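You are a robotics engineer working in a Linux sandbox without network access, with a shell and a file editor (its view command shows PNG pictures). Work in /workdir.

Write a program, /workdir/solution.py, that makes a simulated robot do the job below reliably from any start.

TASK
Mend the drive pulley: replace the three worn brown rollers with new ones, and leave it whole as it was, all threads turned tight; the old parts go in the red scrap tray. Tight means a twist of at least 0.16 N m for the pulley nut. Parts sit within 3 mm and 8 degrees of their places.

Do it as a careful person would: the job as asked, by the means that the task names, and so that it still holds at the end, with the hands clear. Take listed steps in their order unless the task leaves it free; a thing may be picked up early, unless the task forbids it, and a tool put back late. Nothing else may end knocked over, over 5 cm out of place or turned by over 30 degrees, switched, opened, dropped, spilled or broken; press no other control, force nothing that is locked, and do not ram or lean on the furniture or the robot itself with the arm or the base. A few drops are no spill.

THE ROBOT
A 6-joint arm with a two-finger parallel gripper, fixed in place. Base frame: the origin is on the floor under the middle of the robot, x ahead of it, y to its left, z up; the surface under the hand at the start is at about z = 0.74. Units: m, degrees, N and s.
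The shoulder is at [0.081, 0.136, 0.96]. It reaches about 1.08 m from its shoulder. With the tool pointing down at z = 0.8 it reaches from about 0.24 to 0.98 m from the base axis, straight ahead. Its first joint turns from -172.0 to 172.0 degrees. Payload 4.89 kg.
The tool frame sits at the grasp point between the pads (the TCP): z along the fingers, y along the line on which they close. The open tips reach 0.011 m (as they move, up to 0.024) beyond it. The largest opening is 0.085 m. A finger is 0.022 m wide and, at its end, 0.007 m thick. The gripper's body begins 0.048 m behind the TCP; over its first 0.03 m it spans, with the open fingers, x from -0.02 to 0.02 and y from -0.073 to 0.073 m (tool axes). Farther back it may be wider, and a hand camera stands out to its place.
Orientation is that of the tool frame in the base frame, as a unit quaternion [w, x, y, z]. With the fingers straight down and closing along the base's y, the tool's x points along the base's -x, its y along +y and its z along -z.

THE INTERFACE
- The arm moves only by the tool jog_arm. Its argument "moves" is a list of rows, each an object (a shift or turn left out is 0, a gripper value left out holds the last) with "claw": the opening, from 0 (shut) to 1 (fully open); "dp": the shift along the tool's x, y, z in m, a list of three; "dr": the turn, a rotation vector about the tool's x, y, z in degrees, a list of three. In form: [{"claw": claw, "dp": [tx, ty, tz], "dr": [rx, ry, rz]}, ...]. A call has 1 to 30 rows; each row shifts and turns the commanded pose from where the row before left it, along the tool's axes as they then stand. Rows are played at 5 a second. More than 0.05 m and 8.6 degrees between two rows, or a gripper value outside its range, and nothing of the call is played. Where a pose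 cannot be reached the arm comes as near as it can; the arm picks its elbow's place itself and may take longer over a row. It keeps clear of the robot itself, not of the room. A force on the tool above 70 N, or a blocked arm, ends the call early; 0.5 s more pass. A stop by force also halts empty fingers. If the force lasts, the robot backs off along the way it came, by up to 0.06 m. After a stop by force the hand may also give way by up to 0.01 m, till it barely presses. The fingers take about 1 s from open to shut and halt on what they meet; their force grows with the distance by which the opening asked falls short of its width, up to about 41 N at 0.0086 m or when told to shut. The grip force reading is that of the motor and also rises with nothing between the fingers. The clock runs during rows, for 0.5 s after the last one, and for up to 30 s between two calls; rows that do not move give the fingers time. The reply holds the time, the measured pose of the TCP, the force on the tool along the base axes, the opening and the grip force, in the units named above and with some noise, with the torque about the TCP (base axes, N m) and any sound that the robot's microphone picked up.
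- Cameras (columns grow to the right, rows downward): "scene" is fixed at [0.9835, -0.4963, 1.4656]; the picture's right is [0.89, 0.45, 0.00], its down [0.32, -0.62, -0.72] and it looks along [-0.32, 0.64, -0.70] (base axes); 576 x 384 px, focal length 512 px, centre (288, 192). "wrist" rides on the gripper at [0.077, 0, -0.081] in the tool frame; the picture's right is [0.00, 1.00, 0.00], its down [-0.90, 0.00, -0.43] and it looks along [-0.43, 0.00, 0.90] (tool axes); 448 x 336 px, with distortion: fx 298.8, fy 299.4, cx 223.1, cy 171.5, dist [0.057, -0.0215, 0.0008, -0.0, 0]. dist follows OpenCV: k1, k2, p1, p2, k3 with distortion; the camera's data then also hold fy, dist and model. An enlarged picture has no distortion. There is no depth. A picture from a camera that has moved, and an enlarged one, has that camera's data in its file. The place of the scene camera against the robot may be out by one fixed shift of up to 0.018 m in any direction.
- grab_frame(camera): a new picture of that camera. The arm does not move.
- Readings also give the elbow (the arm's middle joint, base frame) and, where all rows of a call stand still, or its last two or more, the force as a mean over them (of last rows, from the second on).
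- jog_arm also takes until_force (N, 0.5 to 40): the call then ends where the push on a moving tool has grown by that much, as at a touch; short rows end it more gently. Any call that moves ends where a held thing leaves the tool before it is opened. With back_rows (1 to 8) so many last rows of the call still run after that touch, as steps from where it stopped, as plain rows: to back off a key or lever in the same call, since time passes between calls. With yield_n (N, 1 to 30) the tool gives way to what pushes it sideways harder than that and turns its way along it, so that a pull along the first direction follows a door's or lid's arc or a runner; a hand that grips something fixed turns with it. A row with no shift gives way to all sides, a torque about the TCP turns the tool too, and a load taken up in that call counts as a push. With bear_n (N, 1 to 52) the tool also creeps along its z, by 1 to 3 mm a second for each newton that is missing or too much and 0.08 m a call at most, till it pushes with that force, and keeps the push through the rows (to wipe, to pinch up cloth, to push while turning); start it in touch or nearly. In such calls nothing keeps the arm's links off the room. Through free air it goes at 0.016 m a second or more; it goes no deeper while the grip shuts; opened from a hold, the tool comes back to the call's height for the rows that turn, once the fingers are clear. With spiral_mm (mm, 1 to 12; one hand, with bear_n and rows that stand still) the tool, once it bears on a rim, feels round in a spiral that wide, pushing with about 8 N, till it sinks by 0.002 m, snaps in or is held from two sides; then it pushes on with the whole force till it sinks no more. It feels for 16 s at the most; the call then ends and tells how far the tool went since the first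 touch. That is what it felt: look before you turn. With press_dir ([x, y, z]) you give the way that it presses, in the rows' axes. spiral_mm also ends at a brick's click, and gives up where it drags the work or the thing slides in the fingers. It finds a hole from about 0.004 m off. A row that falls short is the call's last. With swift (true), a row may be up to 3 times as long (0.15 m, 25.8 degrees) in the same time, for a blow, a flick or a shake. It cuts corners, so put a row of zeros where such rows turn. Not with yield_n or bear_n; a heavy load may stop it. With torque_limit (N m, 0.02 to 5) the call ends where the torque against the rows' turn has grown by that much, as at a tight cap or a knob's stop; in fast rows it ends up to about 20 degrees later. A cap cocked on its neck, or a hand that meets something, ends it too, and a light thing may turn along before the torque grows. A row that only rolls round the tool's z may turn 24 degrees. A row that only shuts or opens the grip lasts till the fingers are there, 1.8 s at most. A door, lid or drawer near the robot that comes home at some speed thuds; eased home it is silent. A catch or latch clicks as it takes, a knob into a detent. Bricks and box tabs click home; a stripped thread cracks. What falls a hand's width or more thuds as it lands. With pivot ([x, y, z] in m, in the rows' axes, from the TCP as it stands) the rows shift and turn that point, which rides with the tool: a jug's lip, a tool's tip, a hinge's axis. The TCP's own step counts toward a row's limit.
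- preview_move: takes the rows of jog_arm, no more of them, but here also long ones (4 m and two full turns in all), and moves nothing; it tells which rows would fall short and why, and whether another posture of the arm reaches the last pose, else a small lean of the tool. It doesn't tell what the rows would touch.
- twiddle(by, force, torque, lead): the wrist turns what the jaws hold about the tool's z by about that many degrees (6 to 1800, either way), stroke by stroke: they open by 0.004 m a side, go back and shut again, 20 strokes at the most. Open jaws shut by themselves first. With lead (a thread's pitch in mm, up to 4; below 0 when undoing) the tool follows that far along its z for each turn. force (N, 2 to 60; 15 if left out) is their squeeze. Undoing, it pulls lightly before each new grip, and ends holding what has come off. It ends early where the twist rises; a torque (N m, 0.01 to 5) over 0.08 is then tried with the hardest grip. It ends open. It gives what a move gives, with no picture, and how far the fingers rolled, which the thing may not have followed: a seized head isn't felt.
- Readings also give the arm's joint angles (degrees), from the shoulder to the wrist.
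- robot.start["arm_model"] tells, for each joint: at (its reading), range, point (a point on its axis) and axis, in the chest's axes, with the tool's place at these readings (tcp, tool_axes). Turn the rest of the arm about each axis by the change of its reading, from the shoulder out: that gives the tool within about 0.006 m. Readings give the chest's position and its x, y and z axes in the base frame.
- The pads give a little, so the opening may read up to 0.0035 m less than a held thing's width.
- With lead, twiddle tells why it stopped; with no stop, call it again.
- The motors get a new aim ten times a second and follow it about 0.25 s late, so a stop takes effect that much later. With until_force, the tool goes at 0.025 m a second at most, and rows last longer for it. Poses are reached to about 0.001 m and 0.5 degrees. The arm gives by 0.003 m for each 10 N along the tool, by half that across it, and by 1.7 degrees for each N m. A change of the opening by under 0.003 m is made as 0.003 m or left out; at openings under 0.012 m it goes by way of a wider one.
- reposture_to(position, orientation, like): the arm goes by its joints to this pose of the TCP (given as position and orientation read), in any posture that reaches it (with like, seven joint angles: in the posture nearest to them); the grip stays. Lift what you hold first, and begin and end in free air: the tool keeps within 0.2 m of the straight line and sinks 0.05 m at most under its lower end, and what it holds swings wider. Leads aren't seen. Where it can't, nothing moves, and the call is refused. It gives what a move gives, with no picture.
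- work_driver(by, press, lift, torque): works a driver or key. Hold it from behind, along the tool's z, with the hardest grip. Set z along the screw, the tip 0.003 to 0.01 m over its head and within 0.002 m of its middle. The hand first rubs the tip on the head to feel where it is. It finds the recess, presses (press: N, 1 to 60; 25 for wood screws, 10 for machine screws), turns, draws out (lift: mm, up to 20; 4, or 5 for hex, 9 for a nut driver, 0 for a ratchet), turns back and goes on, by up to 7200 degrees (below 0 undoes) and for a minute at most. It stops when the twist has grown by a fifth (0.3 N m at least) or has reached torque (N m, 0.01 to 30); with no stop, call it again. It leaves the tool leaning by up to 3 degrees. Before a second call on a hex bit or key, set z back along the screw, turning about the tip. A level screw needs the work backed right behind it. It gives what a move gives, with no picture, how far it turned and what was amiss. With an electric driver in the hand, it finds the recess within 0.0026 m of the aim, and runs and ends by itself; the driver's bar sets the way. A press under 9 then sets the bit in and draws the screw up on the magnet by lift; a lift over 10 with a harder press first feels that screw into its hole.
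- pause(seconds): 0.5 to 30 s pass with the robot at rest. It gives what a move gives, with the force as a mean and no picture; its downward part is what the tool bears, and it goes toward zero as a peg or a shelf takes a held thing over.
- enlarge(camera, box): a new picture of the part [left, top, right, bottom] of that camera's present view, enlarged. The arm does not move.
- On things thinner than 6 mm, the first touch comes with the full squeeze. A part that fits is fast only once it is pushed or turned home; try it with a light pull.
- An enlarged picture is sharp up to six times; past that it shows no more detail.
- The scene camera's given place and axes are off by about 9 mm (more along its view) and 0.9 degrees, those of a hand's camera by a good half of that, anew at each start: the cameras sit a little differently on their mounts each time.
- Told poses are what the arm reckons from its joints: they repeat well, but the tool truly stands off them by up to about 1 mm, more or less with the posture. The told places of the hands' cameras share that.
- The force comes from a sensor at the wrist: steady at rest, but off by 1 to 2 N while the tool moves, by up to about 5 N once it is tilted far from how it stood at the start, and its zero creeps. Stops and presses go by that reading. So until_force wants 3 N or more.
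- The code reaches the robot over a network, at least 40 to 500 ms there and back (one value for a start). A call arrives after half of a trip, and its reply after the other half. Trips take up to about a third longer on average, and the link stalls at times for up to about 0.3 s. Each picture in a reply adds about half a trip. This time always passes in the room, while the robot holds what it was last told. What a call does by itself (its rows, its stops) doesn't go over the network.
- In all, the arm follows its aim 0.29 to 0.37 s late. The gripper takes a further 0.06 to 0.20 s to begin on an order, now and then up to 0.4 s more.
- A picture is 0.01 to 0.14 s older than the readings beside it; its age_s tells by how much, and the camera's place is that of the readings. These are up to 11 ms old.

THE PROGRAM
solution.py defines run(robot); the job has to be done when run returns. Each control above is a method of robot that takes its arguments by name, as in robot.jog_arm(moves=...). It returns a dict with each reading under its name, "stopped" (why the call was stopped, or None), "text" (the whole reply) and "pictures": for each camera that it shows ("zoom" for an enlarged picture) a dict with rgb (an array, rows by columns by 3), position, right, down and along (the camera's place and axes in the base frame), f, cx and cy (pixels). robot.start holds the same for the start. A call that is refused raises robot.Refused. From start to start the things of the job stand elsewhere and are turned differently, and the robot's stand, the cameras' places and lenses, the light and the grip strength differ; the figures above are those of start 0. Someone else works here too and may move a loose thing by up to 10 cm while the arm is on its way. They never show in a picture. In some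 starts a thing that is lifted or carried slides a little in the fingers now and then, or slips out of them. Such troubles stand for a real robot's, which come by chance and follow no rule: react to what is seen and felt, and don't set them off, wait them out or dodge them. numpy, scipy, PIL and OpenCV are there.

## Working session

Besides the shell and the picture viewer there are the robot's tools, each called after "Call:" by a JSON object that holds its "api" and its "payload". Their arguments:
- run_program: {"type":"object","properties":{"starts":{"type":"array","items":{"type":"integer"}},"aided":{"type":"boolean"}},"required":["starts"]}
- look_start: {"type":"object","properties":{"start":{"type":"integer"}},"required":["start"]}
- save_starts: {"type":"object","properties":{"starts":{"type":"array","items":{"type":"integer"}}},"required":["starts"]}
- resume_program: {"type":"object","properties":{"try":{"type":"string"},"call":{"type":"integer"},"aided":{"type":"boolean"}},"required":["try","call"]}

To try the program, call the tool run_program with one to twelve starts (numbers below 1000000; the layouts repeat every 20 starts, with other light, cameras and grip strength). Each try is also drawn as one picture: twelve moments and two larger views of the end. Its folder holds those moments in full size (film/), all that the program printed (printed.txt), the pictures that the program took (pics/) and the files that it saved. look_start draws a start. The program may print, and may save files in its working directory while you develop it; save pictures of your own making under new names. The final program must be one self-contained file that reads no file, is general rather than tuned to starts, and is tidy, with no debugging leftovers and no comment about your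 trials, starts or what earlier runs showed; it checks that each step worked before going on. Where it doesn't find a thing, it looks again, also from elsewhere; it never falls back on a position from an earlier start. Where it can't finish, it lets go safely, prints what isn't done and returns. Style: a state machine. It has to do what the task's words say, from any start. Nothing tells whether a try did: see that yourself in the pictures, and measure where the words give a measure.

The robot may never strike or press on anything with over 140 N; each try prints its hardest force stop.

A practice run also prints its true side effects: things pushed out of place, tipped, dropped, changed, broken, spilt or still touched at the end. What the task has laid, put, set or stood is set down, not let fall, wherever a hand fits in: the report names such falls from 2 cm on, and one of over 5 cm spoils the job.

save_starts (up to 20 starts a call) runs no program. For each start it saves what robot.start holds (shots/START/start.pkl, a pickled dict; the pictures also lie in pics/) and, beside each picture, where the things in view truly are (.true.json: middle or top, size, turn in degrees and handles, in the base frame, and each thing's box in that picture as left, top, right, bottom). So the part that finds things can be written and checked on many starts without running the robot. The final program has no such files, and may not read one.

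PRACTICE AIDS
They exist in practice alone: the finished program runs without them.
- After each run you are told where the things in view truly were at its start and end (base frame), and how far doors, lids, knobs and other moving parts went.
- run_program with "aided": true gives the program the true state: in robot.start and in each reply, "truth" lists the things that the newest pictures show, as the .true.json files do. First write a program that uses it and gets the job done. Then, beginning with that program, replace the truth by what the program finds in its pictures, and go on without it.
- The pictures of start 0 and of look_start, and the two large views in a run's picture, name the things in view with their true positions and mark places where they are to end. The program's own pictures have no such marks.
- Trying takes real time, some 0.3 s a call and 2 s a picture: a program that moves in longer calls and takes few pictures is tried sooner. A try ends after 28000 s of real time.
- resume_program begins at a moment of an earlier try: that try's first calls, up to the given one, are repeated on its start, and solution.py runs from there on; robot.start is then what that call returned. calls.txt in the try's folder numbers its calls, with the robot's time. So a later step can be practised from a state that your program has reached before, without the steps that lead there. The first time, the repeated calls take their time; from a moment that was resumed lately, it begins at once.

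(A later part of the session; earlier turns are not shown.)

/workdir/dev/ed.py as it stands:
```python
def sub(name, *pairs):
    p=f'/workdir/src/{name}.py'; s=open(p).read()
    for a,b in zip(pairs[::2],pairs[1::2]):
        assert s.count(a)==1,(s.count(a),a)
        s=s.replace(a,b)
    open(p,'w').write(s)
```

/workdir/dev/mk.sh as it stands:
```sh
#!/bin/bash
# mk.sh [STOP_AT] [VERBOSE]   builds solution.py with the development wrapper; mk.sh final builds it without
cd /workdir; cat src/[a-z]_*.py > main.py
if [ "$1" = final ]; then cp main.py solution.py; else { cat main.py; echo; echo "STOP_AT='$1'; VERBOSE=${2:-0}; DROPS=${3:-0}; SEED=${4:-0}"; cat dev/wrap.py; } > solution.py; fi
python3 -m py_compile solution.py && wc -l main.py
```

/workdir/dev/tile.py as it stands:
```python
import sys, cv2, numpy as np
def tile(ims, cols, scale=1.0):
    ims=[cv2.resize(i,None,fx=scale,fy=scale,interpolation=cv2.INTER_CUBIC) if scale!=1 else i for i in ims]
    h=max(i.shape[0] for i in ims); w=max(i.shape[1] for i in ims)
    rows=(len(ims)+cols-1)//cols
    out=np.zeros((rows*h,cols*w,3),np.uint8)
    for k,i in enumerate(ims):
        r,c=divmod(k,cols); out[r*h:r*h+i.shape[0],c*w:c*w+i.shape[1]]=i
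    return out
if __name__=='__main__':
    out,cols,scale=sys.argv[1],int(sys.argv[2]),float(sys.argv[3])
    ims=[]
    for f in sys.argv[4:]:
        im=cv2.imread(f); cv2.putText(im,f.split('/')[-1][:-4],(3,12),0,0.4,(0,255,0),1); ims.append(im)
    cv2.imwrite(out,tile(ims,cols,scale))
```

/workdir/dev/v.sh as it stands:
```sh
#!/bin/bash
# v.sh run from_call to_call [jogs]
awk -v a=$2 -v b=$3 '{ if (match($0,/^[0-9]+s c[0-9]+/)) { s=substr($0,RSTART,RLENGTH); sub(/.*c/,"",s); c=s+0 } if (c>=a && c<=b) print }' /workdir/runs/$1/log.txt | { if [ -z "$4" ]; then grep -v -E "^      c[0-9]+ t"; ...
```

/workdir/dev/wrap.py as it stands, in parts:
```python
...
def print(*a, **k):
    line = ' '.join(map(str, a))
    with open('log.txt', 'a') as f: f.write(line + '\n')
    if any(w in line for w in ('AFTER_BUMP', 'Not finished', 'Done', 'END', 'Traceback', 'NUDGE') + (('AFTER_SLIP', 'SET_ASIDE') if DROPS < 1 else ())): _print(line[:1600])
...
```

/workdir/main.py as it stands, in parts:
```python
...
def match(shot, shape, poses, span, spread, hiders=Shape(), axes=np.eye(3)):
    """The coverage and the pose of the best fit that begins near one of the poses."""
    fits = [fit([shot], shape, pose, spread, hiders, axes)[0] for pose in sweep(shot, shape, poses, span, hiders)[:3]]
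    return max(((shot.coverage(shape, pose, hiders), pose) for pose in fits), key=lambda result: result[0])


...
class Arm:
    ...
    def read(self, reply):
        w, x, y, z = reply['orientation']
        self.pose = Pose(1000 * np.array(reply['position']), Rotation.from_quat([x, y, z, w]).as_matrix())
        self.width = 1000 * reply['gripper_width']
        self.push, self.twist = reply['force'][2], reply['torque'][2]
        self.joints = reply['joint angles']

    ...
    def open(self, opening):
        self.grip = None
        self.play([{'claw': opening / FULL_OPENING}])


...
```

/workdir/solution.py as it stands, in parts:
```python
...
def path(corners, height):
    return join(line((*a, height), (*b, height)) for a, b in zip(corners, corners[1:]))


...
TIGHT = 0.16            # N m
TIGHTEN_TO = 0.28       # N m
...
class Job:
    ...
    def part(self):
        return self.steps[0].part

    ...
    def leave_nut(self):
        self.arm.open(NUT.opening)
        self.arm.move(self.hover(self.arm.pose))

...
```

View /workdir/runs/041_start41313/film.png

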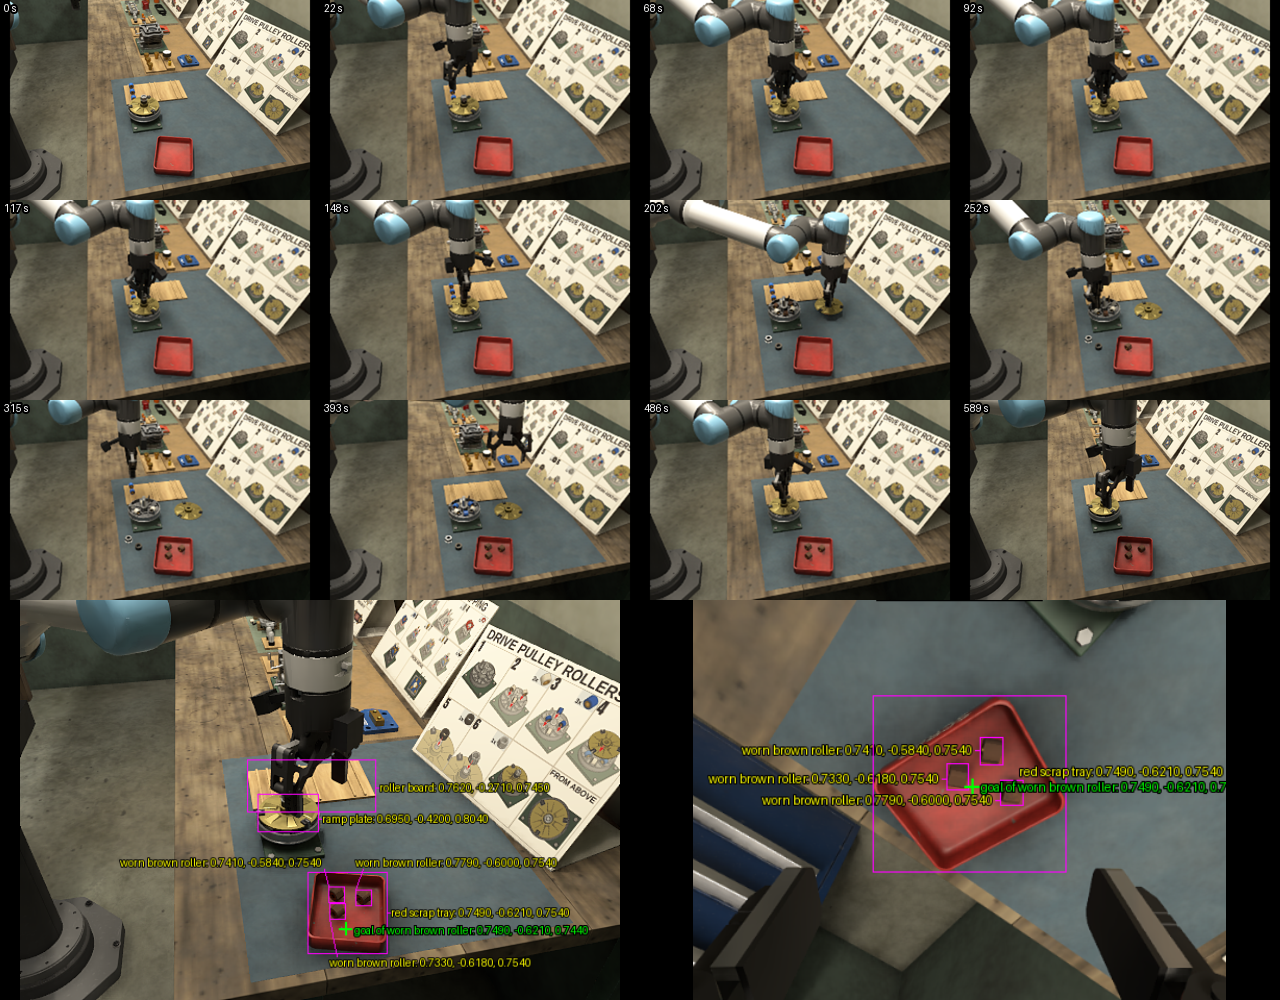

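```bash
cd /workdir && ls runs/041_start41313 runs/041_start41313/film; ls runs/041_start41313/pics | wc -l; ls runs/041_start41313/pics | tail -8; tail -12 runs/041_start41313/calls.txt; cat runs/041_start41313/pics/$(ls runs/041_start41313/pics | grep json | tail -1) | head -c 900
```

```text
runs/041_start41313:
calls.txt
film
film.png
pics
printed.txt
solution.py

runs/041_start41313/film:
00_0s.png
01_22s.png
02_68s.png
03_92s.png
04_117s.png
05_148s.png
06_202s.png
07_252s.png
08_315s.png
09_393s.png
10_486s.png
11_589s.png
140
298_zoom.json
298_zoom.png
301_zoom.json
301_zoom.png
307_zoom.json
307_zoom.png
363_zoom.json
363_zoom.png
310 574.0 s jog_arm
311 574.9 s jog_arm
312 575.9 s jog_arm
313 576.8 s jog_arm
314 578.1 s jog_arm
315 579.0 s jog_arm
316 580.6 s jog_arm
317 583.5 s jog_arm
318 584.4 s jog_arm
319 586.9 s jog_arm
320 587.0 s enlarge
321 588.8 s jog_arm
{"position": [0.6586, -0.5341, 1.0184], "right": [0.7703, 0.6376, 0.0055], "down": [0.5727, -0.6956, 0.4338], "along": [0.2804, -0.331, -0.901], "f": 511.4, "cx": 207.5, "cy": 174.0, "age_s": 0.025}
```

```bash
cd /workdir/dev && cat > e3.py <<'EOF'
from ed import sub
sub('e_job', """        self.threaded = True                    # the nut is on its thread
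""", """        self.threaded = True                    # the nut is on its thread
        self.tightness = 0.0                    # the twist that it has borne
""")
sub('e_job', """            if min(last, self.arm.twist) > (1.3 * TIGHT if slipping else TIGHTEN_TO):
                self.leave_nut()
""", """            self.tightness = min(last, self.arm.twist)
            if self.tightness > (1.3 * TIGHT if slipping else TIGHTEN_TO):
                self.leave_nut()
""")
sub('e_job', """        print('Done: the worn rollers are in the tray, the new ones are in, and the pulley nut is tight.')
""", """        print(f'Done: the worn rollers are in the tray, the new ones are in, and the nut has {self.tightness:.2f} N m.')
""")
sub('e_job', """        part = self.part
        pose = self.arm.pose * self.held
        if part is self.nut and self.threaded:
""", """        part, pose = self.part, self.arm.pose * self.held
        print(f'The {part.kind.name} has slipped out of the fingers and will be taken anew.')
        if part is self.nut and self.threaded:
""")
EOF
python3 e3.py && cd .. && dev/mk.sh final && awk 'length>120{print FILENAME": "FNR": "length}' solution.py; md5sum solution.py
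python3 - <<'EOF'
import glob,cv2,sys,numpy as np
sys.path.insert(0,'/workdir/dev')
from tile import tile
ims=[]
for r in sorted(glob.glob('/workdir/runs/041_*')):
    im=cv2.imread(r+'/film.png')[600:1000,20:620]; im=cv2.resize(im,None,fx=.8,fy=.8,interpolation=cv2.INTER_AREA)
    cv2.putText(im,r[-5:],(3,14),0,0.5,(0,255,0),1); ims.append(im)
cv2.imwrite('/workdir/dev/o.png',tile(ims,4))
EOF
```

```text
1667 main.py
1cc042586a15b1d2fcdfa2977ae00693  solution.py
```

View /workdir/dev/o.png

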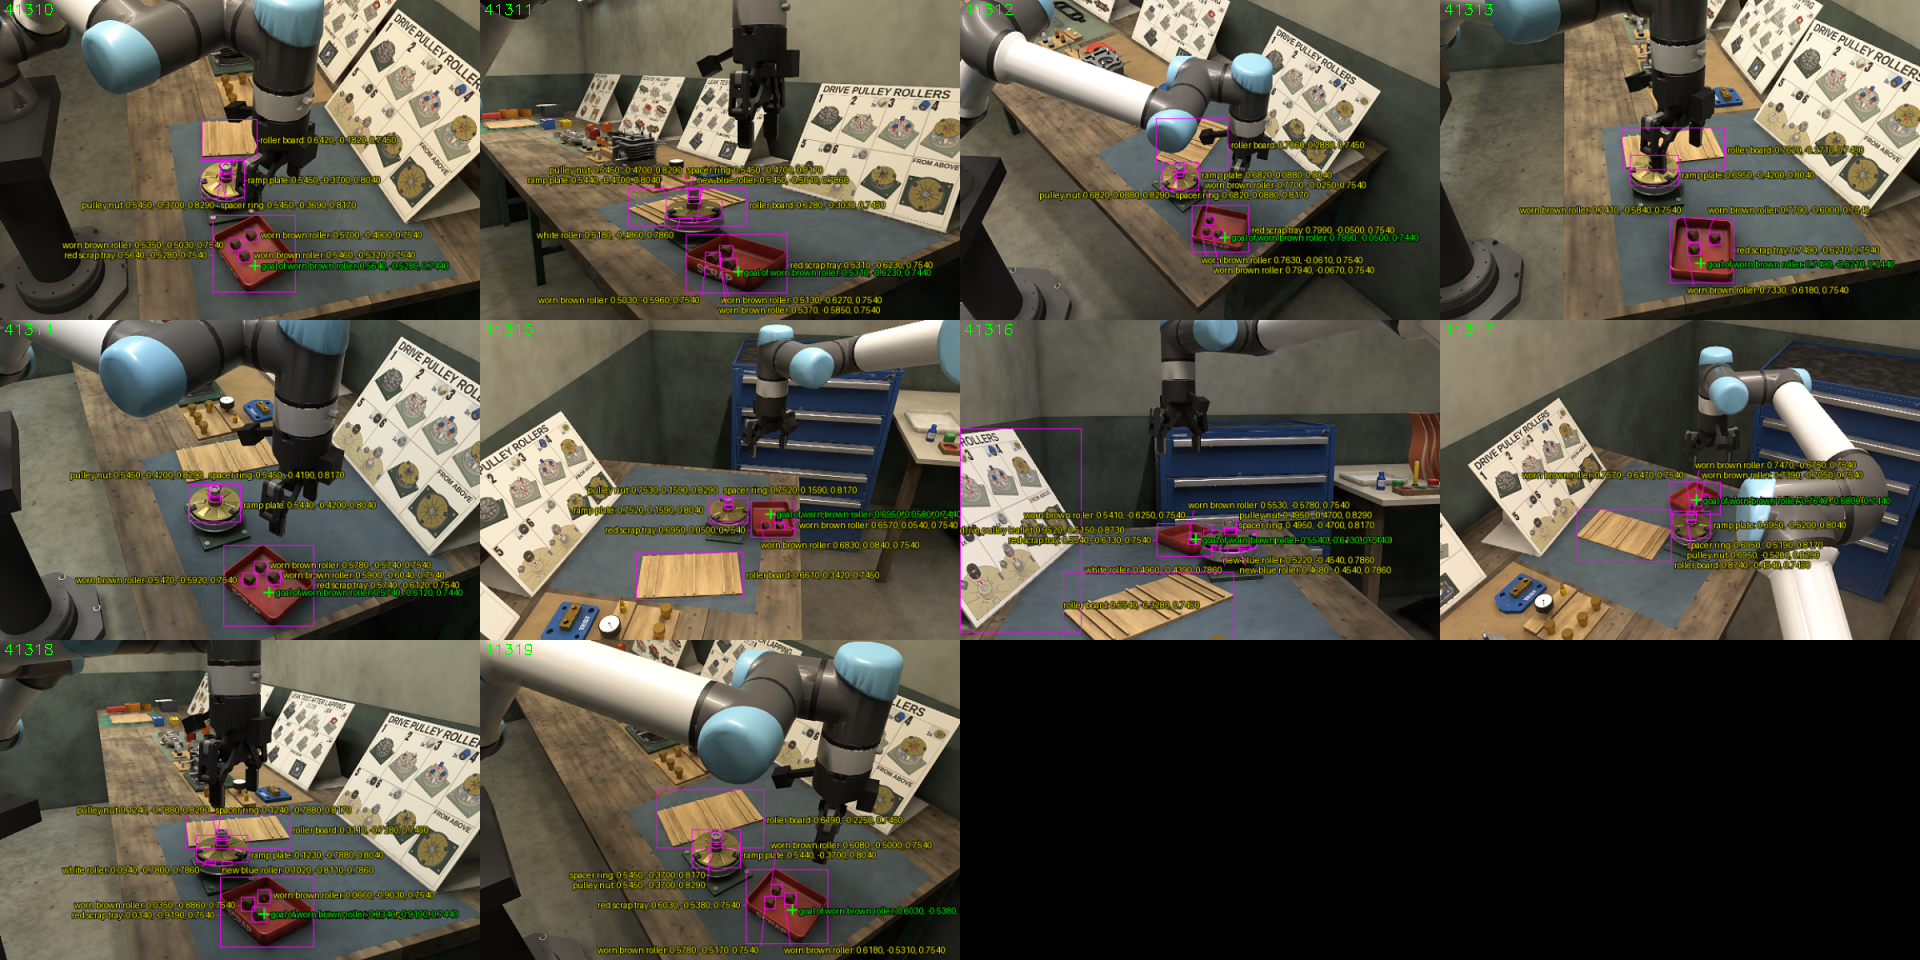

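Call:
{"api": "run_program", "payload": {"starts": [62700,62701,62702,62703,62704,62705,62706,62707,62708,62709]}}

```text
start 62700: the program ran to its end; ended at 578 s after 309 calls; force stops 0; side effects: none; picture: runs/042_start62700/film.png
truly, at the start (base frame, m): new blue roller middle [0.526, 0.21, 0.756], turned -140.0 degrees; new blue roller middle [0.554, 0.176, 0.756], turned -140.0 degrees; new blue roller middle [0.582, 0.142, 0.756], turned -140.0 degrees; ramp plate middle [0.647, 0.053, 0.804], turned -45.0 degrees; spacer ring middle [0.647, 0.053, 0.817], turned -45.0 degrees; pulley nut middle [0.647, 0.053, 0.829], turned -45.0 degrees; red scrap tray top [0.77, -0.112, 0.744], turned -29.0 degrees; red scrap tray middle [0.77, -0.112, 0.754], turned -29.0 degrees
truly, at the end (base frame, m): ramp plate middle [0.647, 0.052, 0.804], turned -45.0 degrees; pulley nut middle [0.647, 0.053, 0.829], turned 119.0 degrees; worn brown roller middle [0.736, -0.114, 0.754], turned -29.0 degrees; worn brown roller middle [0.753, -0.081, 0.754], turned -30.0 degrees; worn brown roller middle [0.787, -0.143, 0.754], turned 150.0 degrees; red scrap tray top [0.77, -0.112, 0.744], turned -29.0 degrees; red scrap tray middle [0.77, -0.112, 0.754], turned -29.0 degrees
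Done: the worn rollers are in the tray, the new ones are in, and the nut has 0.29 N m.

start 62701: the program ran to its end; ended at 657 s after 312 calls; force stops 0; side effects: none; picture: runs/042_start62701/film.png
truly, at the start (base frame, m): new blue roller middle [0.752, -0.333, 0.756], turned 180.0 degrees; new blue roller middle [0.751, -0.377, 0.756], turned 180.0 degrees; new blue roller middle [0.751, -0.421, 0.756], turned 180.0 degrees; white roller middle [0.618, -0.535, 0.786], turned -150.0 degrees; ramp plate middle [0.645, -0.52, 0.804], turned -90.0 degrees; spacer ring middle [0.645, -0.52, 0.817], turned -90.0 degrees; pulley nut middle [0.645, -0.52, 0.829], turned -90.0 degrees; worn brown roller middle [0.645, -0.551, 0.786], turned -90.0 degrees; red scrap tray top [0.738, -0.659, 0.744], turned -90.0 degrees; brass thumb nut middle [0.728, -0.097, 0.764], turned -90.0 degrees; brass thumb nut middle [0.728, -0.147, 0.764], turned -90.0 degrees; brass thumb nut middle [0.728, -0.197, 0.764], turned -90.0 degrees; brass thumb nut middle [0.778, -0.097, 0.764], turned -90.0 degrees; pressure gauge middle [0.821, -0.13, 0.77], turned -90.0 degrees; nut board middle [0.773, -0.146, 0.748], turned -90.0 degrees; yellow air inlet middle [0.821, -0.19, 0.766], turned -90.0 degrees
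truly, at the end (base frame, m): new blue roller middle [0.645, -0.551, 0.786], turned 89.0 degrees; white roller middle [0.618, -0.535, 0.786], turned -150.0 degrees; ramp plate middle [0.645, -0.519, 0.804], turned -90.0 degrees; spacer ring middle [0.645, -0.519, 0.817], turned -92.0 degrees; pulley nut middle [0.645, -0.52, 0.829], turned 70.0 degrees; worn brown roller middle [0.759, -0.63, 0.754], turned -30.0 degrees; worn brown roller middle [0.72, -0.626, 0.754], turned -60.0 degrees; worn brown roller middle [0.721, -0.662, 0.754], turned 120.0 degrees; red scrap tray top [0.738, -0.659, 0.744], turned -90.0 degrees; red scrap tray middle [0.738, -0.659, 0.754], turned -90.0 degrees; roller board middle [0.841, -0.377, 0.745], turned -90.0 degrees; drive pulley leaflet middle [1.092, -0.523, 0.873], turned -94.0 degrees
Done: the worn rollers are in the tray, the new ones are in, and the nut has 0.29 N m.

start 62702: the program ran to its end; ended at 576 s after 311 calls; force stops 0; side effects: none; picture: runs/042_start62702/film.png
truly, at the start (base frame, m): new blue roller middle [0.557, -0.354, 0.756], turned -176.0 degrees; new blue roller middle [0.56, -0.398, 0.756], turned -176.0 degrees; new blue roller middle [0.563, -0.442, 0.756], turned -176.0 degrees; ramp plate middle [0.545, -0.57, 0.804], turned -90.0 degrees; spacer ring middle [0.545, -0.57, 0.817], turned -90.0 degrees; pulley nut middle [0.545, -0.57, 0.829], turned -90.0 degrees; red scrap tray top [0.596, -0.742, 0.744], turned -117.0 degrees; brass thumb nut middle [0.628, -0.247, 0.764], turned -90.0 degrees; brass thumb nut middle [0.628, -0.197, 0.764], turned -90.0 degrees; brass thumb nut middle [0.628, -0.147, 0.764], turned -90.0 degrees; roller board middle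 [0.649, -0.391, 0.745], turned -86.0 degrees
truly, at the end (base frame, m): ramp plate middle [0.545, -0.57, 0.804], turned -91.0 degrees; spacer ring middle [0.545, -0.569, 0.817], turned -91.0 degrees; worn brown roller middle [0.628, -0.725, 0.754], turned -60.0 degrees; worn brown roller middle [0.594, -0.704, 0.754], turned -60.0 degrees; worn brown roller middle [0.58, -0.737, 0.754], turned 90.0 degrees; red scrap tray top [0.596, -0.742, 0.744], turned -117.0 degrees; red scrap tray middle [0.596, -0.742, 0.754], turned -117.0 degrees; roller board middle [0.649, -0.391, 0.745], turned -86.0 degrees
Done: the worn rollers are in the tray, the new ones are in, and the nut has 0.32 N m.

start 62703: the program ran to its end; ended at 563 s after 323 calls; force stops 0; side effects: none; picture: runs/042_start62703/film.png
truly, at the start (base frame, m): new blue roller middle [0.591, -0.255, 0.756], turned -180.0 degrees; new blue roller middle [0.591, -0.299, 0.756], turned -180.0 degrees; new blue roller middle [0.591, -0.343, 0.756], turned -180.0 degrees; ramp plate middle [0.495, -0.42, 0.804], turned -90.0 degrees; spacer ring middle [0.495, -0.42, 0.817], turned -90.0 degrees; pulley nut middle [0.495, -0.42, 0.829], turned -90.0 degrees; red scrap tray top [0.541, -0.564, 0.744], turned -74.0 degrees; brass thumb nut middle [0.578, -0.047, 0.764], turned -90.0 degrees; brass thumb nut middle [0.578, -0.097, 0.764], turned -90.0 degrees; pressure gauge middle [0.671, -0.03, 0.77], turned -90.0 degrees; brass thumb nut middle [0.578, 0.003, 0.764], turned -90.0 degrees; brass thumb nut middle [0.628, 0.003, 0.764], turned -90.0 degrees; yellow air inlet middle [0.671, -0.09, 0.766], turned -90.0 degrees; nut board middle [0.623, -0.046, 0.748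], turned -90.0 degrees; blue test plate middle [0.773, -0.043, 0.754], turned -90.0 degrees
truly, at the end (base frame, m): ramp plate middle [0.495, -0.42, 0.804], turned -90.0 degrees; spacer ring middle [0.495, -0.419, 0.817], turned -90.0 degrees; pulley nut middle [0.495, -0.42, 0.829], turned 73.0 degrees; worn brown roller middle [0.526, -0.572, 0.754], turned -60.0 degrees; worn brown roller middle [0.514, -0.536, 0.754], turned -60.0 degrees; worn brown roller middle [0.551, -0.531, 0.754], turned 120.0 degrees; red scrap tray top [0.541, -0.564, 0.744], turned -74.0 degrees; red scrap tray middle [0.541, -0.564, 0.754], turned -74.0 degrees; roller board middle [0.681, -0.299, 0.745], turned -90.0 degrees; drive pulley leaflet middle [0.945, -0.485, 0.873], turned -88.0 degrees
The ramp plate has slipped out of the fingers and will be taken anew.
Done: the worn rollers are in the tray, the new ones are in, and the nut has 0.29 N m.

start 62704: the program ran to its end; ended at 600 s after 312 calls; force stops 0; side effects: none; picture: runs/042_start62704/film.png
truly, at the start (base frame, m): new blue roller middle [0.708, -0.349, 0.756], turned 149.0 degrees; new blue roller middle [0.685, -0.387, 0.756], turned 149.0 degrees; new blue roller middle [0.662, -0.424, 0.756], turned 149.0 degrees; ramp plate middle [0.645, -0.57, 0.804], turned -90.0 degrees; spacer ring middle [0.645, -0.57, 0.817], turned -90.0 degrees; pulley nut middle [0.645, -0.57, 0.829], turned -90.0 degrees; red scrap tray top [0.617, -0.768, 0.744], turned -68.0 degrees; small lapped valve middle [0.774, 0.185, 0.78], turned -90.0 degrees; brass thumb nut middle [0.728, -0.147, 0.764], turned -90.0 degrees; valve block middle [0.749, 0.215, 0.756], turned -90.0 degrees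; brass thumb nut middle [0.778, -0.147, 0.764], turned -90.0 degrees; brass thumb nut middle [0.728, -0.197, 0.764], turned -90.0 degrees
truly, at the end (base frame, m): ramp plate middle [0.644, -0.57, 0.804], turned -90.0 degrees; spacer ring middle [0.645, -0.569, 0.817], turned -91.0 degrees; pulley nut middle [0.645, -0.57, 0.829], turned 67.0 degrees; worn brown roller middle [0.614, -0.807, 0.754], turned -60.0 degrees; worn brown roller middle [0.591, -0.748, 0.754], turned -60.0 degrees; worn brown roller middle [0.625, -0.736, 0.754], turned 120.0 degrees; red scrap tray top [0.617, -0.769, 0.744], turned -68.0 degrees; red scrap tray middle [0.617, -0.769, 0.754], turned -68.0 degrees; roller board middle [0.762, -0.433, 0.745], turned -121.0 degrees
Done: the worn rollers are in the tray, the new ones are in, and the nut has 0.38 N m.

start 62705: the program ran to its end; ended at 557 s after 316 calls; force stops 0; side effects: none; picture: runs/042_start62705/film.png
truly, at the start (base frame, m): new blue roller middle [0.568, -0.173, 0.756], turned 163.0 degrees; new blue roller middle [0.555, -0.215, 0.756], turned 163.0 degrees; new blue roller middle [0.542, -0.257, 0.756], turned 163.0 degrees; ramp plate middle [0.545, -0.37, 0.804], turned -90.0 degrees; spacer ring middle [0.545, -0.37, 0.817], turned -90.0 degrees; pulley nut middle [0.545, -0.37, 0.829], turned -90.0 degrees; red scrap tray top [0.479, -0.52, 0.744], turned -54.0 degrees; red scrap tray middle [0.479, -0.52, 0.754], turned -54.0 degrees
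truly, at the end (base frame, m): ramp plate middle [0.544, -0.37, 0.804], turned -90.0 degrees; pulley nut middle [0.545, -0.37, 0.829], turned 132.0 degrees; worn brown roller middle [0.463, -0.529, 0.754], turned -60.0 degrees; worn brown roller middle [0.444, -0.503, 0.754], turned -60.0 degrees; worn brown roller middle [0.475, -0.484, 0.754], turned 120.0 degrees; red scrap tray top [0.479, -0.52, 0.744], turned -54.0 degrees; red scrap tray middle [0.479, -0.52, 0.754], turned -54.0 degrees; roller board middle [0.641, -0.242, 0.745], turned -107.0 degrees
Done: the worn rollers are in the tray, the new ones are in, and the nut has 0.29 N m.

start 62706: the program ran to its end; ended at 565 s after 312 calls; force stops 0; side effects: none; picture: runs/042_start62706/film.png
truly, at the start (base frame, m): new blue roller middle [0.753, -0.405, 0.756], turned -170.0 degrees; new blue roller middle [0.76, -0.448, 0.756], turned -170.0 degrees; new blue roller middle [0.768, -0.491, 0.756], turned -170.0 degrees; white roller middle [0.618, -0.535, 0.786], turned -150.0 degrees; ramp plate middle [0.645, -0.52, 0.804], turned -90.0 degrees; spacer ring middle [0.645, -0.52, 0.817], turned -90.0 degrees; pulley nut middle [0.645, -0.52, 0.829], turned -90.0 degrees; worn brown roller middle [0.645, -0.551, 0.786], turned -90.0 degrees; red scrap tray top [0.594, -0.358, 0.744], turned -59.0 degrees; brass thumb nut middle [0.728, -0.097, 0.764], turned -90.0 degrees; brass thumb nut middle [0.728, -0.147, 0.764], turned -90.0 degrees; brass thumb nut middle [0.778, -0.097, 0.764], turned -90.0 degrees; brass thumb nut middle [0.728, -0.197, 0.764], turned -90.0 degrees; pressure gauge middle [0.821, -0.13, 0.77], turned -90.0 degrees; nut board middle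 [0.773, -0.146, 0.748], turned -90.0 degrees; yellow air inlet middle [0.821, -0.19, 0.766], turned -90.0 degrees
truly, at the end (base frame, m): new blue roller middle [0.645, -0.55, 0.786], turned -89.0 degrees; white roller middle [0.618, -0.535, 0.786], turned -150.0 degrees; ramp plate middle [0.645, -0.52, 0.804], turned -90.0 degrees; spacer ring middle [0.645, -0.519, 0.817], turned -91.0 degrees; pulley nut middle [0.645, -0.52, 0.829], turned 71.0 degrees; worn brown roller middle [0.577, -0.367, 0.754], turned -60.0 degrees; worn brown roller middle [0.562, -0.339, 0.754], turned -60.0 degrees; worn brown roller middle [0.595, -0.322, 0.754], turned 150.0 degrees; red scrap tray top [0.594, -0.358, 0.744], turned -59.0 degrees; red scrap tray middle [0.594, -0.358, 0.754], turned -59.0 degrees; brass thumb nut middle [0.728, -0.197, 0.764], turned -90.0 degrees; roller board middle [0.849, -0.433, 0.745], turned -80.0 degrees; brass thumb nut middle [0.728, -0.147, 0.764], turned -90.0 degrees; yellow air inlet middle [0.821, -0.19, 0.766], turned -90.0 degrees; nut board middle [0.773, -0.146, 0.748], turned -90.0 degrees; brass thumb nut middle [0.728, -0.097, 0.764], turned -90.0 degrees
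Done: the worn rollers are in the tray, the new ones are in, and the nut has 0.32 N m.

start 62707: the program ran to its end; ended at 783 s after 369 calls; force stops 0; side effects: none; picture: runs/042_start62707/film.png
truly, at the start (base frame, m): new blue roller middle [0.539, -0.28, 0.756], turned 176.0 degrees; new blue roller middle [0.536, -0.323, 0.756], turned 176.0 degrees; new blue roller middle [0.533, -0.367, 0.756], turned 176.0 degrees; ramp plate middle [0.545, -0.52, 0.804], turned -90.0 degrees; spacer ring middle [0.545, -0.52, 0.817], turned -90.0 degrees; pulley nut middle [0.545, -0.52, 0.829], turned -90.0 degrees; worn brown roller middle [0.518, -0.504, 0.786], turned 150.0 degrees; red scrap tray top [0.499, -0.714, 0.744], turned -97.0 degrees
truly, at the end (base frame, m): ramp plate middle [0.544, -0.52, 0.804], turned -90.0 degrees; spacer ring middle [0.545, -0.52, 0.817], turned -91.0 degrees; pulley nut middle [0.545, -0.52, 0.829], turned 71.0 degrees; worn brown roller middle [0.517, -0.716, 0.754], turned -90.0 degrees; worn brown roller middle [0.487, -0.683, 0.754], turned -60.0 degrees; worn brown roller middle [0.519, -0.685, 0.754], turned 150.0 degrees; red scrap tray top [0.499, -0.714, 0.744], turned -97.0 degrees; red scrap tray middle [0.499, -0.714, 0.754], turned -97.0 degrees
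The ramp plate has slipped out of the fingers and will be taken anew.
The ramp plate has slipped out of the fingers and will be taken anew.
Done: the worn rollers are in the tray, the new ones are in, and the nut has 0.29 N m.

start 62708: the program ran to its end; ended at 582 s after 315 calls; force stops 0; side effects: none; picture: runs/042_start62708/film.png
truly, at the start (base frame, m): new blue roller middle [0.525, -0.357, 0.756], turned 150.0 degrees; new blue roller middle [0.503, -0.395, 0.756], turned 150.0 degrees; new blue roller middle [0.481, -0.433, 0.756], turned 150.0 degrees; ramp plate middle [0.495, -0.57, 0.804], turned -90.0 degrees; spacer ring middle [0.495, -0.57, 0.817], turned -90.0 degrees; pulley nut middle [0.495, -0.57, 0.829], turned -90.0 degrees; red scrap tray top [0.561, -0.747, 0.744], turned -89.0 degrees
truly, at the end (base frame, m): ramp plate middle [0.495, -0.569, 0.804], turned -90.0 degrees; spacer ring middle [0.495, -0.569, 0.817], turned -91.0 degrees; pulley nut middle [0.495, -0.57, 0.829], turned 68.0 degrees; worn brown roller middle [0.544, -0.75, 0.754], turned -60.0 degrees; worn brown roller middle [0.541, -0.714, 0.754], turned 120.0 degrees; worn brown roller middle [0.576, -0.713, 0.754], turned 150.0 degrees; red scrap tray top [0.561, -0.747, 0.744], turned -89.0 degrees; red scrap tray middle [0.561, -0.747, 0.754], turned -89.0 degrees; roller board middle [0.581, -0.44, 0.745], turned -120.0 degrees; drive pulley leaflet middle [0.935, -0.593, 0.873], turned -97.0 degrees
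Done: the worn rollers are in the tray, the new ones are in, and the nut has 0.32 N m.

start 62709: the program ran to its end; ended at 570 s after 310 calls; force stops 0; side effects: none; picture: runs/042_start62709/film.png
truly, at the start (base frame, m): new blue roller middle [0.786, -0.233, 0.756], turned 152.0 degrees; new blue roller middle [0.765, -0.272, 0.756], turned 152.0 degrees; new blue roller middle [0.745, -0.311, 0.756], turned 152.0 degrees; ramp plate middle [0.645, -0.47, 0.804], turned -90.0 degrees; spacer ring middle [0.645, -0.47, 0.817], turned -90.0 degrees; pulley nut middle [0.645, -0.47, 0.829], turned -90.0 degrees; red scrap tray top [0.643, -0.641, 0.744], turned -66.0 degrees
truly, at the end (base frame, m): worn brown roller middle [0.625, -0.647, 0.754], turned -60.0 degrees; worn brown roller middle [0.615, -0.62, 0.754], turned -60.0 degrees; worn brown roller middle [0.648, -0.607, 0.754], turned 120.0 degrees; red scrap tray top [0.643, -0.641, 0.744], turned -66.0 degrees; red scrap tray middle [0.643, -0.641, 0.754], turned -66.0 degrees; roller board middle [0.845, -0.314, 0.745], turned -118.0 degrees
Done: the worn rollers are in the tray, the new ones are in, and the nut has 0.30 N m.
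```

```bash
cd /workdir && cp solution.py dev/final_1cc0.py && python3 - <<'EOF'
import glob,cv2,sys,os,numpy as np
sys.path.insert(0,'/workdir/dev')
from tile import tile
ims=[]
for r in sorted(glob.glob('/workdir/runs/042_*')):
    ns=sorted(int(os.path.basename(f)[:3]) for f in glob.glob(r+'/pics/*_zoom.png'))
    firsts=[n for n in ns if all(n+i in ns for i in range(7))]
    print(r[-5:],firsts)
    im=cv2.imread(f'{r}/pics/{firsts[-1]:03d}_zoom.png')
    cv2.putText(im,r[-5:],(3,14),0,0.5,(0,255,0),1); ims.append(im)
cv2.imwrite('/workdir/dev/o.png',tile(ims,4))
EOF
for r in runs/042_*; do echo $r $(tail -1 $r/calls.txt); done
```

```text
62700 [248]
62701 [252]
62702 [250]
62703 [260]
62704 [248]
62705 [255]
62706 [249]
62707 [262]
62708 [249]
62709 [249]
runs/042_start62700 309 578.2 s jog_arm
runs/042_start62701 312 656.5 s jog_arm
runs/042_start62702 311 575.5 s jog_arm
runs/042_start62703 323 562.5 s jog_arm
runs/042_start62704 312 599.5 s jog_arm
runs/042_start62705 316 556.6 s jog_arm
runs/042_start62706 312 564.6 s jog_arm
runs/042_start62707 369 783.0 s jog_arm
runs/042_start62708 315 581.8 s jog_arm
runs/042_start62709 310 569.6 s jog_arm
```

View /workdir/dev/o.png

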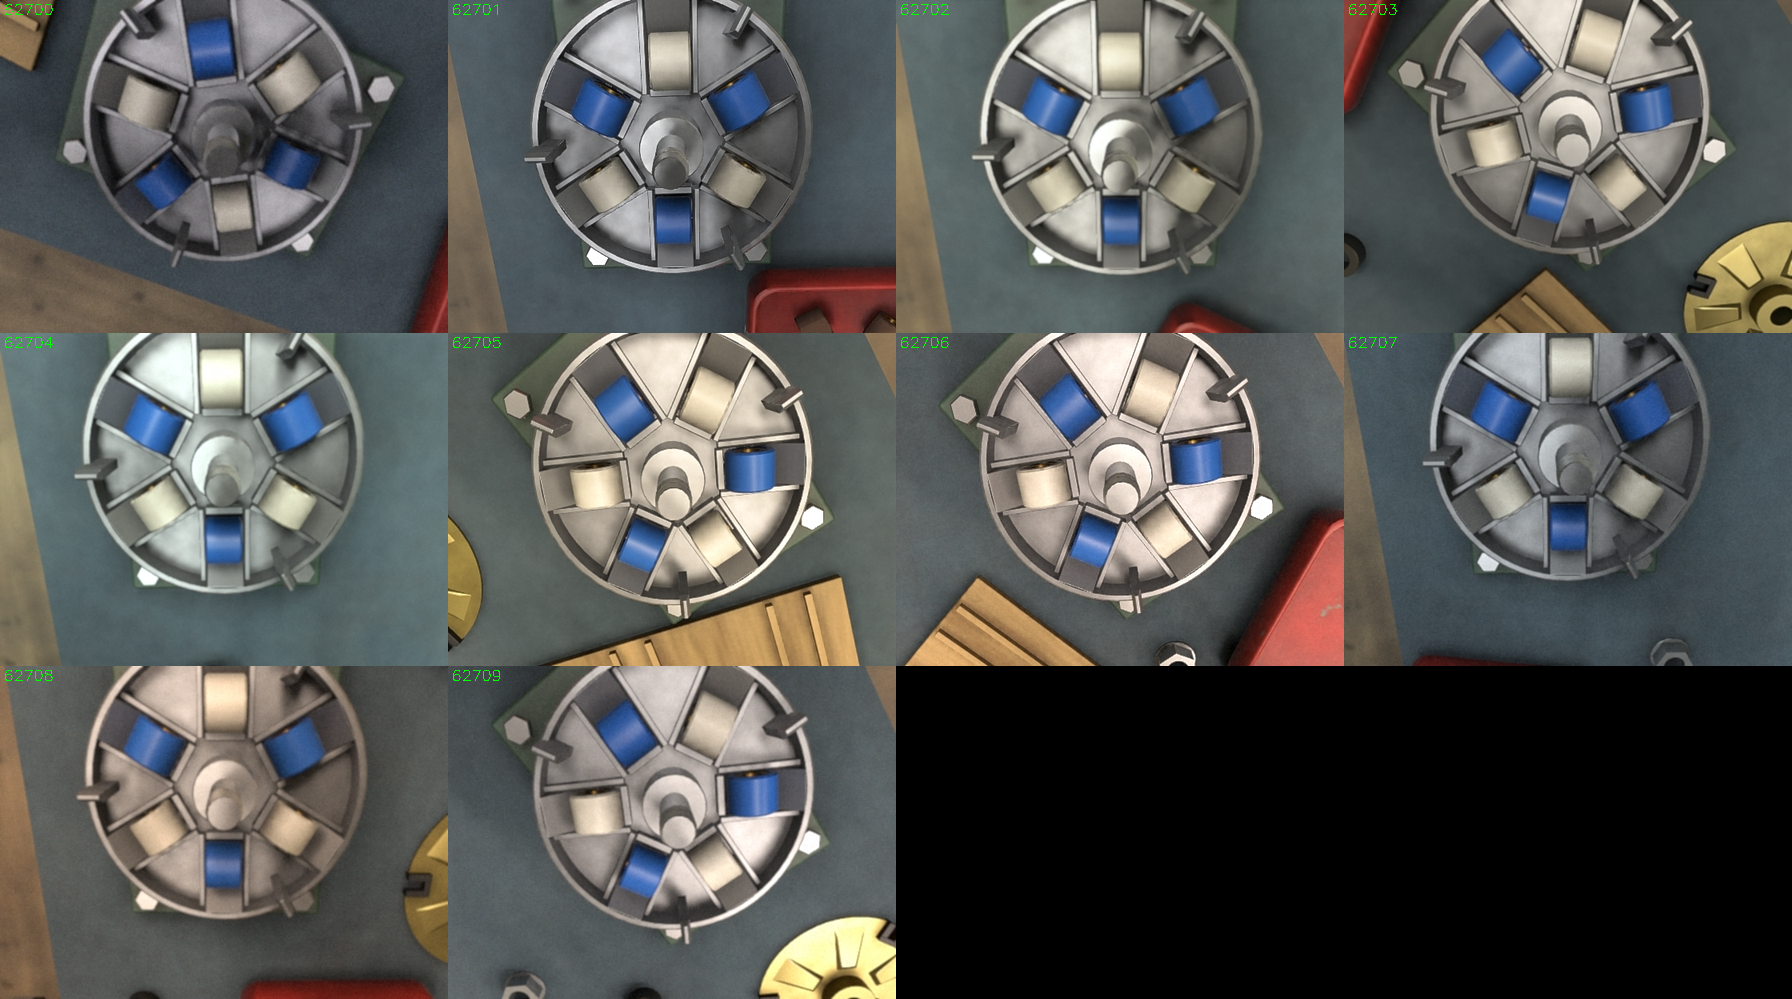

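```bash
cd /workdir && python3 - <<'EOF'
import glob,cv2,sys,os,numpy as np
sys.path.insert(0,'/workdir/dev')
from tile import tile
r='/workdir/runs/042_start62707'
ns=sorted(int(os.path.basename(f)[:3]) for f in glob.glob(r+'/pics/*_zoom.png'))
print(ns)
ims=[]
for n in [n for n in ns if n>268][:30]:
    im=cv2.resize(cv2.imread(f'{r}/pics/{n:03d}_zoom.png'),None,fx=.66,fy=.66,interpolation=cv2.INTER_AREA)
    cv2.putText(im,str(n),(3,14),0,0.5,(0,255,0),1); ims.append(im)
cv2.imwrite('/workdir/dev/o.png',tile(ims,6))
EOF
```

```text
[3, 6, 9, 11, 14, 16, 19, 21, 28, 98, 102, 114, 117, 127, 130, 141, 144, 147, 148, 150, 157, 164, 167, 174, 180, 184, 190, 197, 200, 201, 204, 206, 212, 218, 220, 221, 223, 224, 226, 233, 238, 241, 243, 244, 246, 248, 254, 260, 262, 263, 264, 265, 266, 267, 268, 270, 272, 280, 282, 289, 294, 296, 298, 305, 310, 312, 314, 320, 353, 355, 361, 416]
```

View /workdir/dev/o.png

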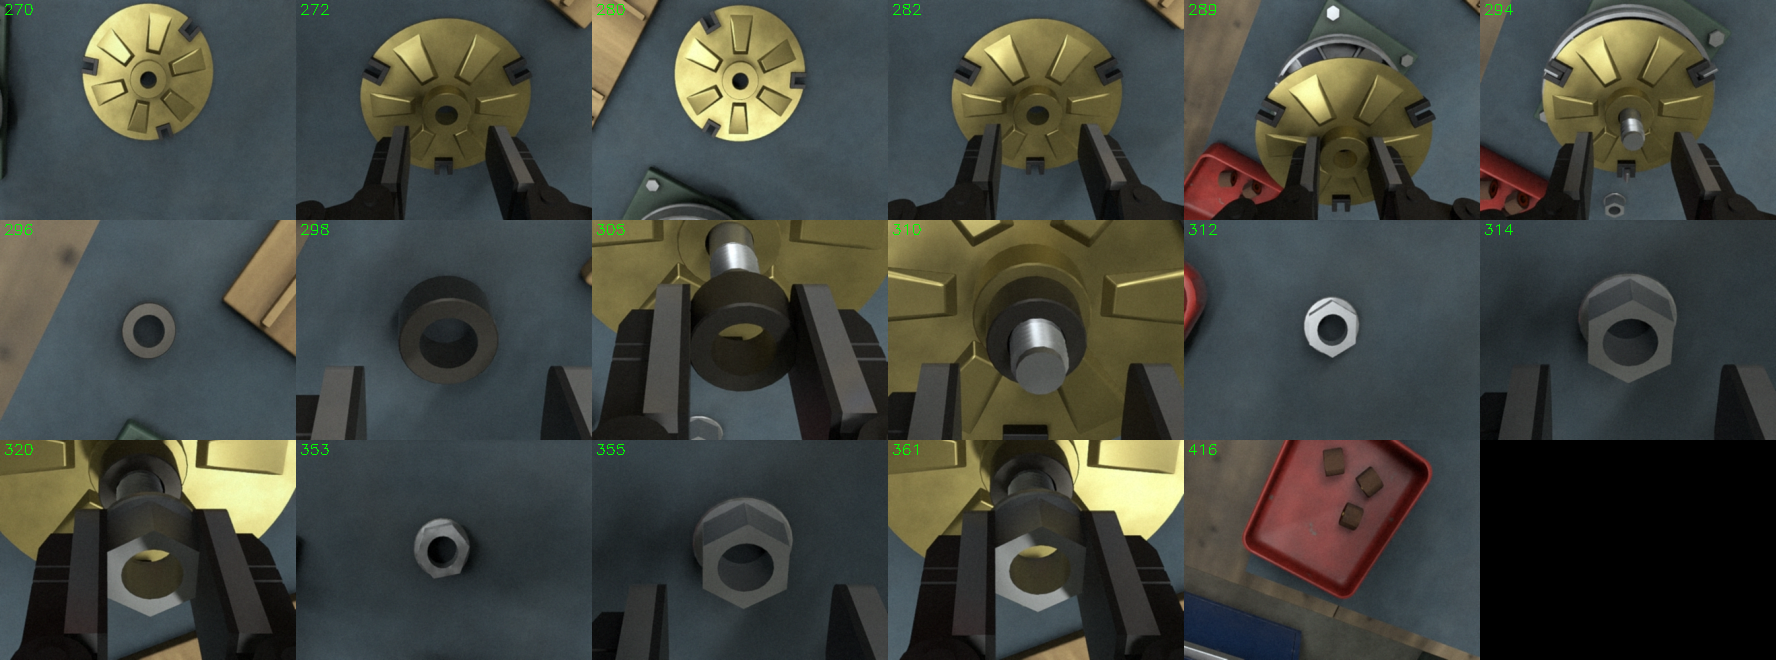

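```bash
cd /workdir && awk '$1>=268 && $1<=325{printf "%s:%s%s(%.1f) ", $1, substr($4,1,3), "", $2-p} {p=$2}' runs/042_start62707/calls.txt; echo; awk '$1>=245 && $1<=275{printf "%s:%s%s(%.1f) ", $1, substr($4,1,3), "", $2-p} {p=$2}' runs/042_start62708/calls.txt; echo; grep -l "SET_ASIDE pulley nut" runs/0[23]*/log.txt
```

```text
268:jog(1.6) 269:enl(0.3) 270:jog(3.0) 271:enl(0.3) 272:jog(2.7) 273:enl(0.3) 274:jog(2.2) 275:jog(2.4) 276:jog(1.6) 277:jog(2.0) 278:jog(3.6) 279:enl(0.3) 280:jog(3.5) 281:jog(1.2) 282:jog(6.9) 283:jog(2.2) 284:jog(1.4) 285:jog(1.4) 286:jog(5.4) 287:jog(2.7) 288:jog(1.2) 289:jog(7.0) 290:jog(2.2) 291:jog(1.3) 292:jog(1.4) 293:jog(5.4) 294:jog(2.8) 295:jog(1.3) 296:jog(7.0) 297:jog(2.1) 298:jog(1.4) 299:jog(1.4) 300:jog(5.2) 301:jog(1.2) 302:jog(4.2) 303:jog(1.8) 304:jog(3.4) 305:jog(1.4) 306:jog(1.7) 307:jog(1.3) 308:jog(2.4) 309:enl(0.3) 310:jog(3.4) 311:enl(0.2) 312:jog(2.4) 313:jog(2.6) 314:jog(1.6) 315:jog(2.0) 316:jog(3.6) 317:enl(0.2) 318:jog(3.9) 319:jog(1.2) 320:jog(7.0) 321:jog(2.2) 322:jog(1.3) 323:jog(1.2) 324:jog(1.6) 325:jog(3.8) 
245:jog(2.8) 246:enl(0.1) 247:jog(2.2) 248:jog(3.2) 249:jog(1.1) 250:jog(1.4) 251:enl(0.1) 252:jog(2.1) 253:enl(0.1) 254:jog(2.4) 255:enl(0.1) 256:jog(2.0) 257:jog(2.4) 258:jog(1.6) 259:jog(1.8) 260:jog(3.4) 261:enl(0.1) 262:jog(2.9) 263:jog(1.0) 264:jog(6.7) 265:jog(2.2) 266:jog(1.2) 267:jog(1.0) 268:jog(1.1) 269:jog(3.6) 270:jog(1.4) 271:jog(3.6) 272:jog(1.3) 273:jog(3.6) 274:jog(1.4) 275:jog(3.6) 
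runs/026_start106/log.txt
```

```bash
cd /workdir && python3 - <<'EOF'
import glob,re,collections
C=collections.Counter()
for f in sorted(glob.glob('runs/0[2-3]*/log.txt')):
    L=open(f).read().split('\n'); 
    for i,l in enumerate(L):
        if ' START_NUT ' in l:
            j=i+1; feels=0
            while j<len(L) and not re.match(r'\d+s c\d+ [A-Z]',L[j]): feels+='feel left' in L[j]; j+=1
            nxt=L[j].split()[2] if j<len(L) else '-'
            C[feels,nxt]+=1
            if feels>1 or nxt!='SCREW_ON': print(f,feels,nxt)
print(C)
EOF
for r in runs/04[12]_*; do echo -n "$r "; awk '{d=$2-p; p=$2; if ($1>200 && d>6.2 && d<7.6 && $4=="jog_arm") n++} END{print n}' $r/calls.txt; done | awk '{printf "%s:%s ", substr($1,15), $2}'; echo; dev/v.sh 026_start106 240 330 jogs | awk '/ALIGN pulley nut/{f=1} f' | head -50 | cut -c1-130
```

```text
runs/026_start106/log.txt 3 SET_ASIDE
runs/026_start106/log.txt 3 SET_ASIDE
runs/026_start106/log.txt 3 SET_ASIDE
runs/026_start106/log.txt 3 SET_ASIDE
runs/026_start106/log.txt 3 SET_ASIDE
runs/026_start106/log.txt 3 SET_ASIDE
runs/026_start106/log.txt 3 SET_ASIDE
runs/026_start106/log.txt 3 SET_ASIDE
runs/035_start216/log.txt 2 SCREW_ON
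Counter({(1, 'SCREW_ON'): 57, (3, 'SET_ASIDE'): 8, (2, 'SCREW_ON'): 1})
41310:2 41311:2 41312:1 41313:1 41314:1 41315:1 41316:2 41317:2 41318:1 41319:2 62700:1 62701:2 62702:2 62703:2 62704:1 62705:2 62706:2 62707:5 62708:2 62709:2 
```

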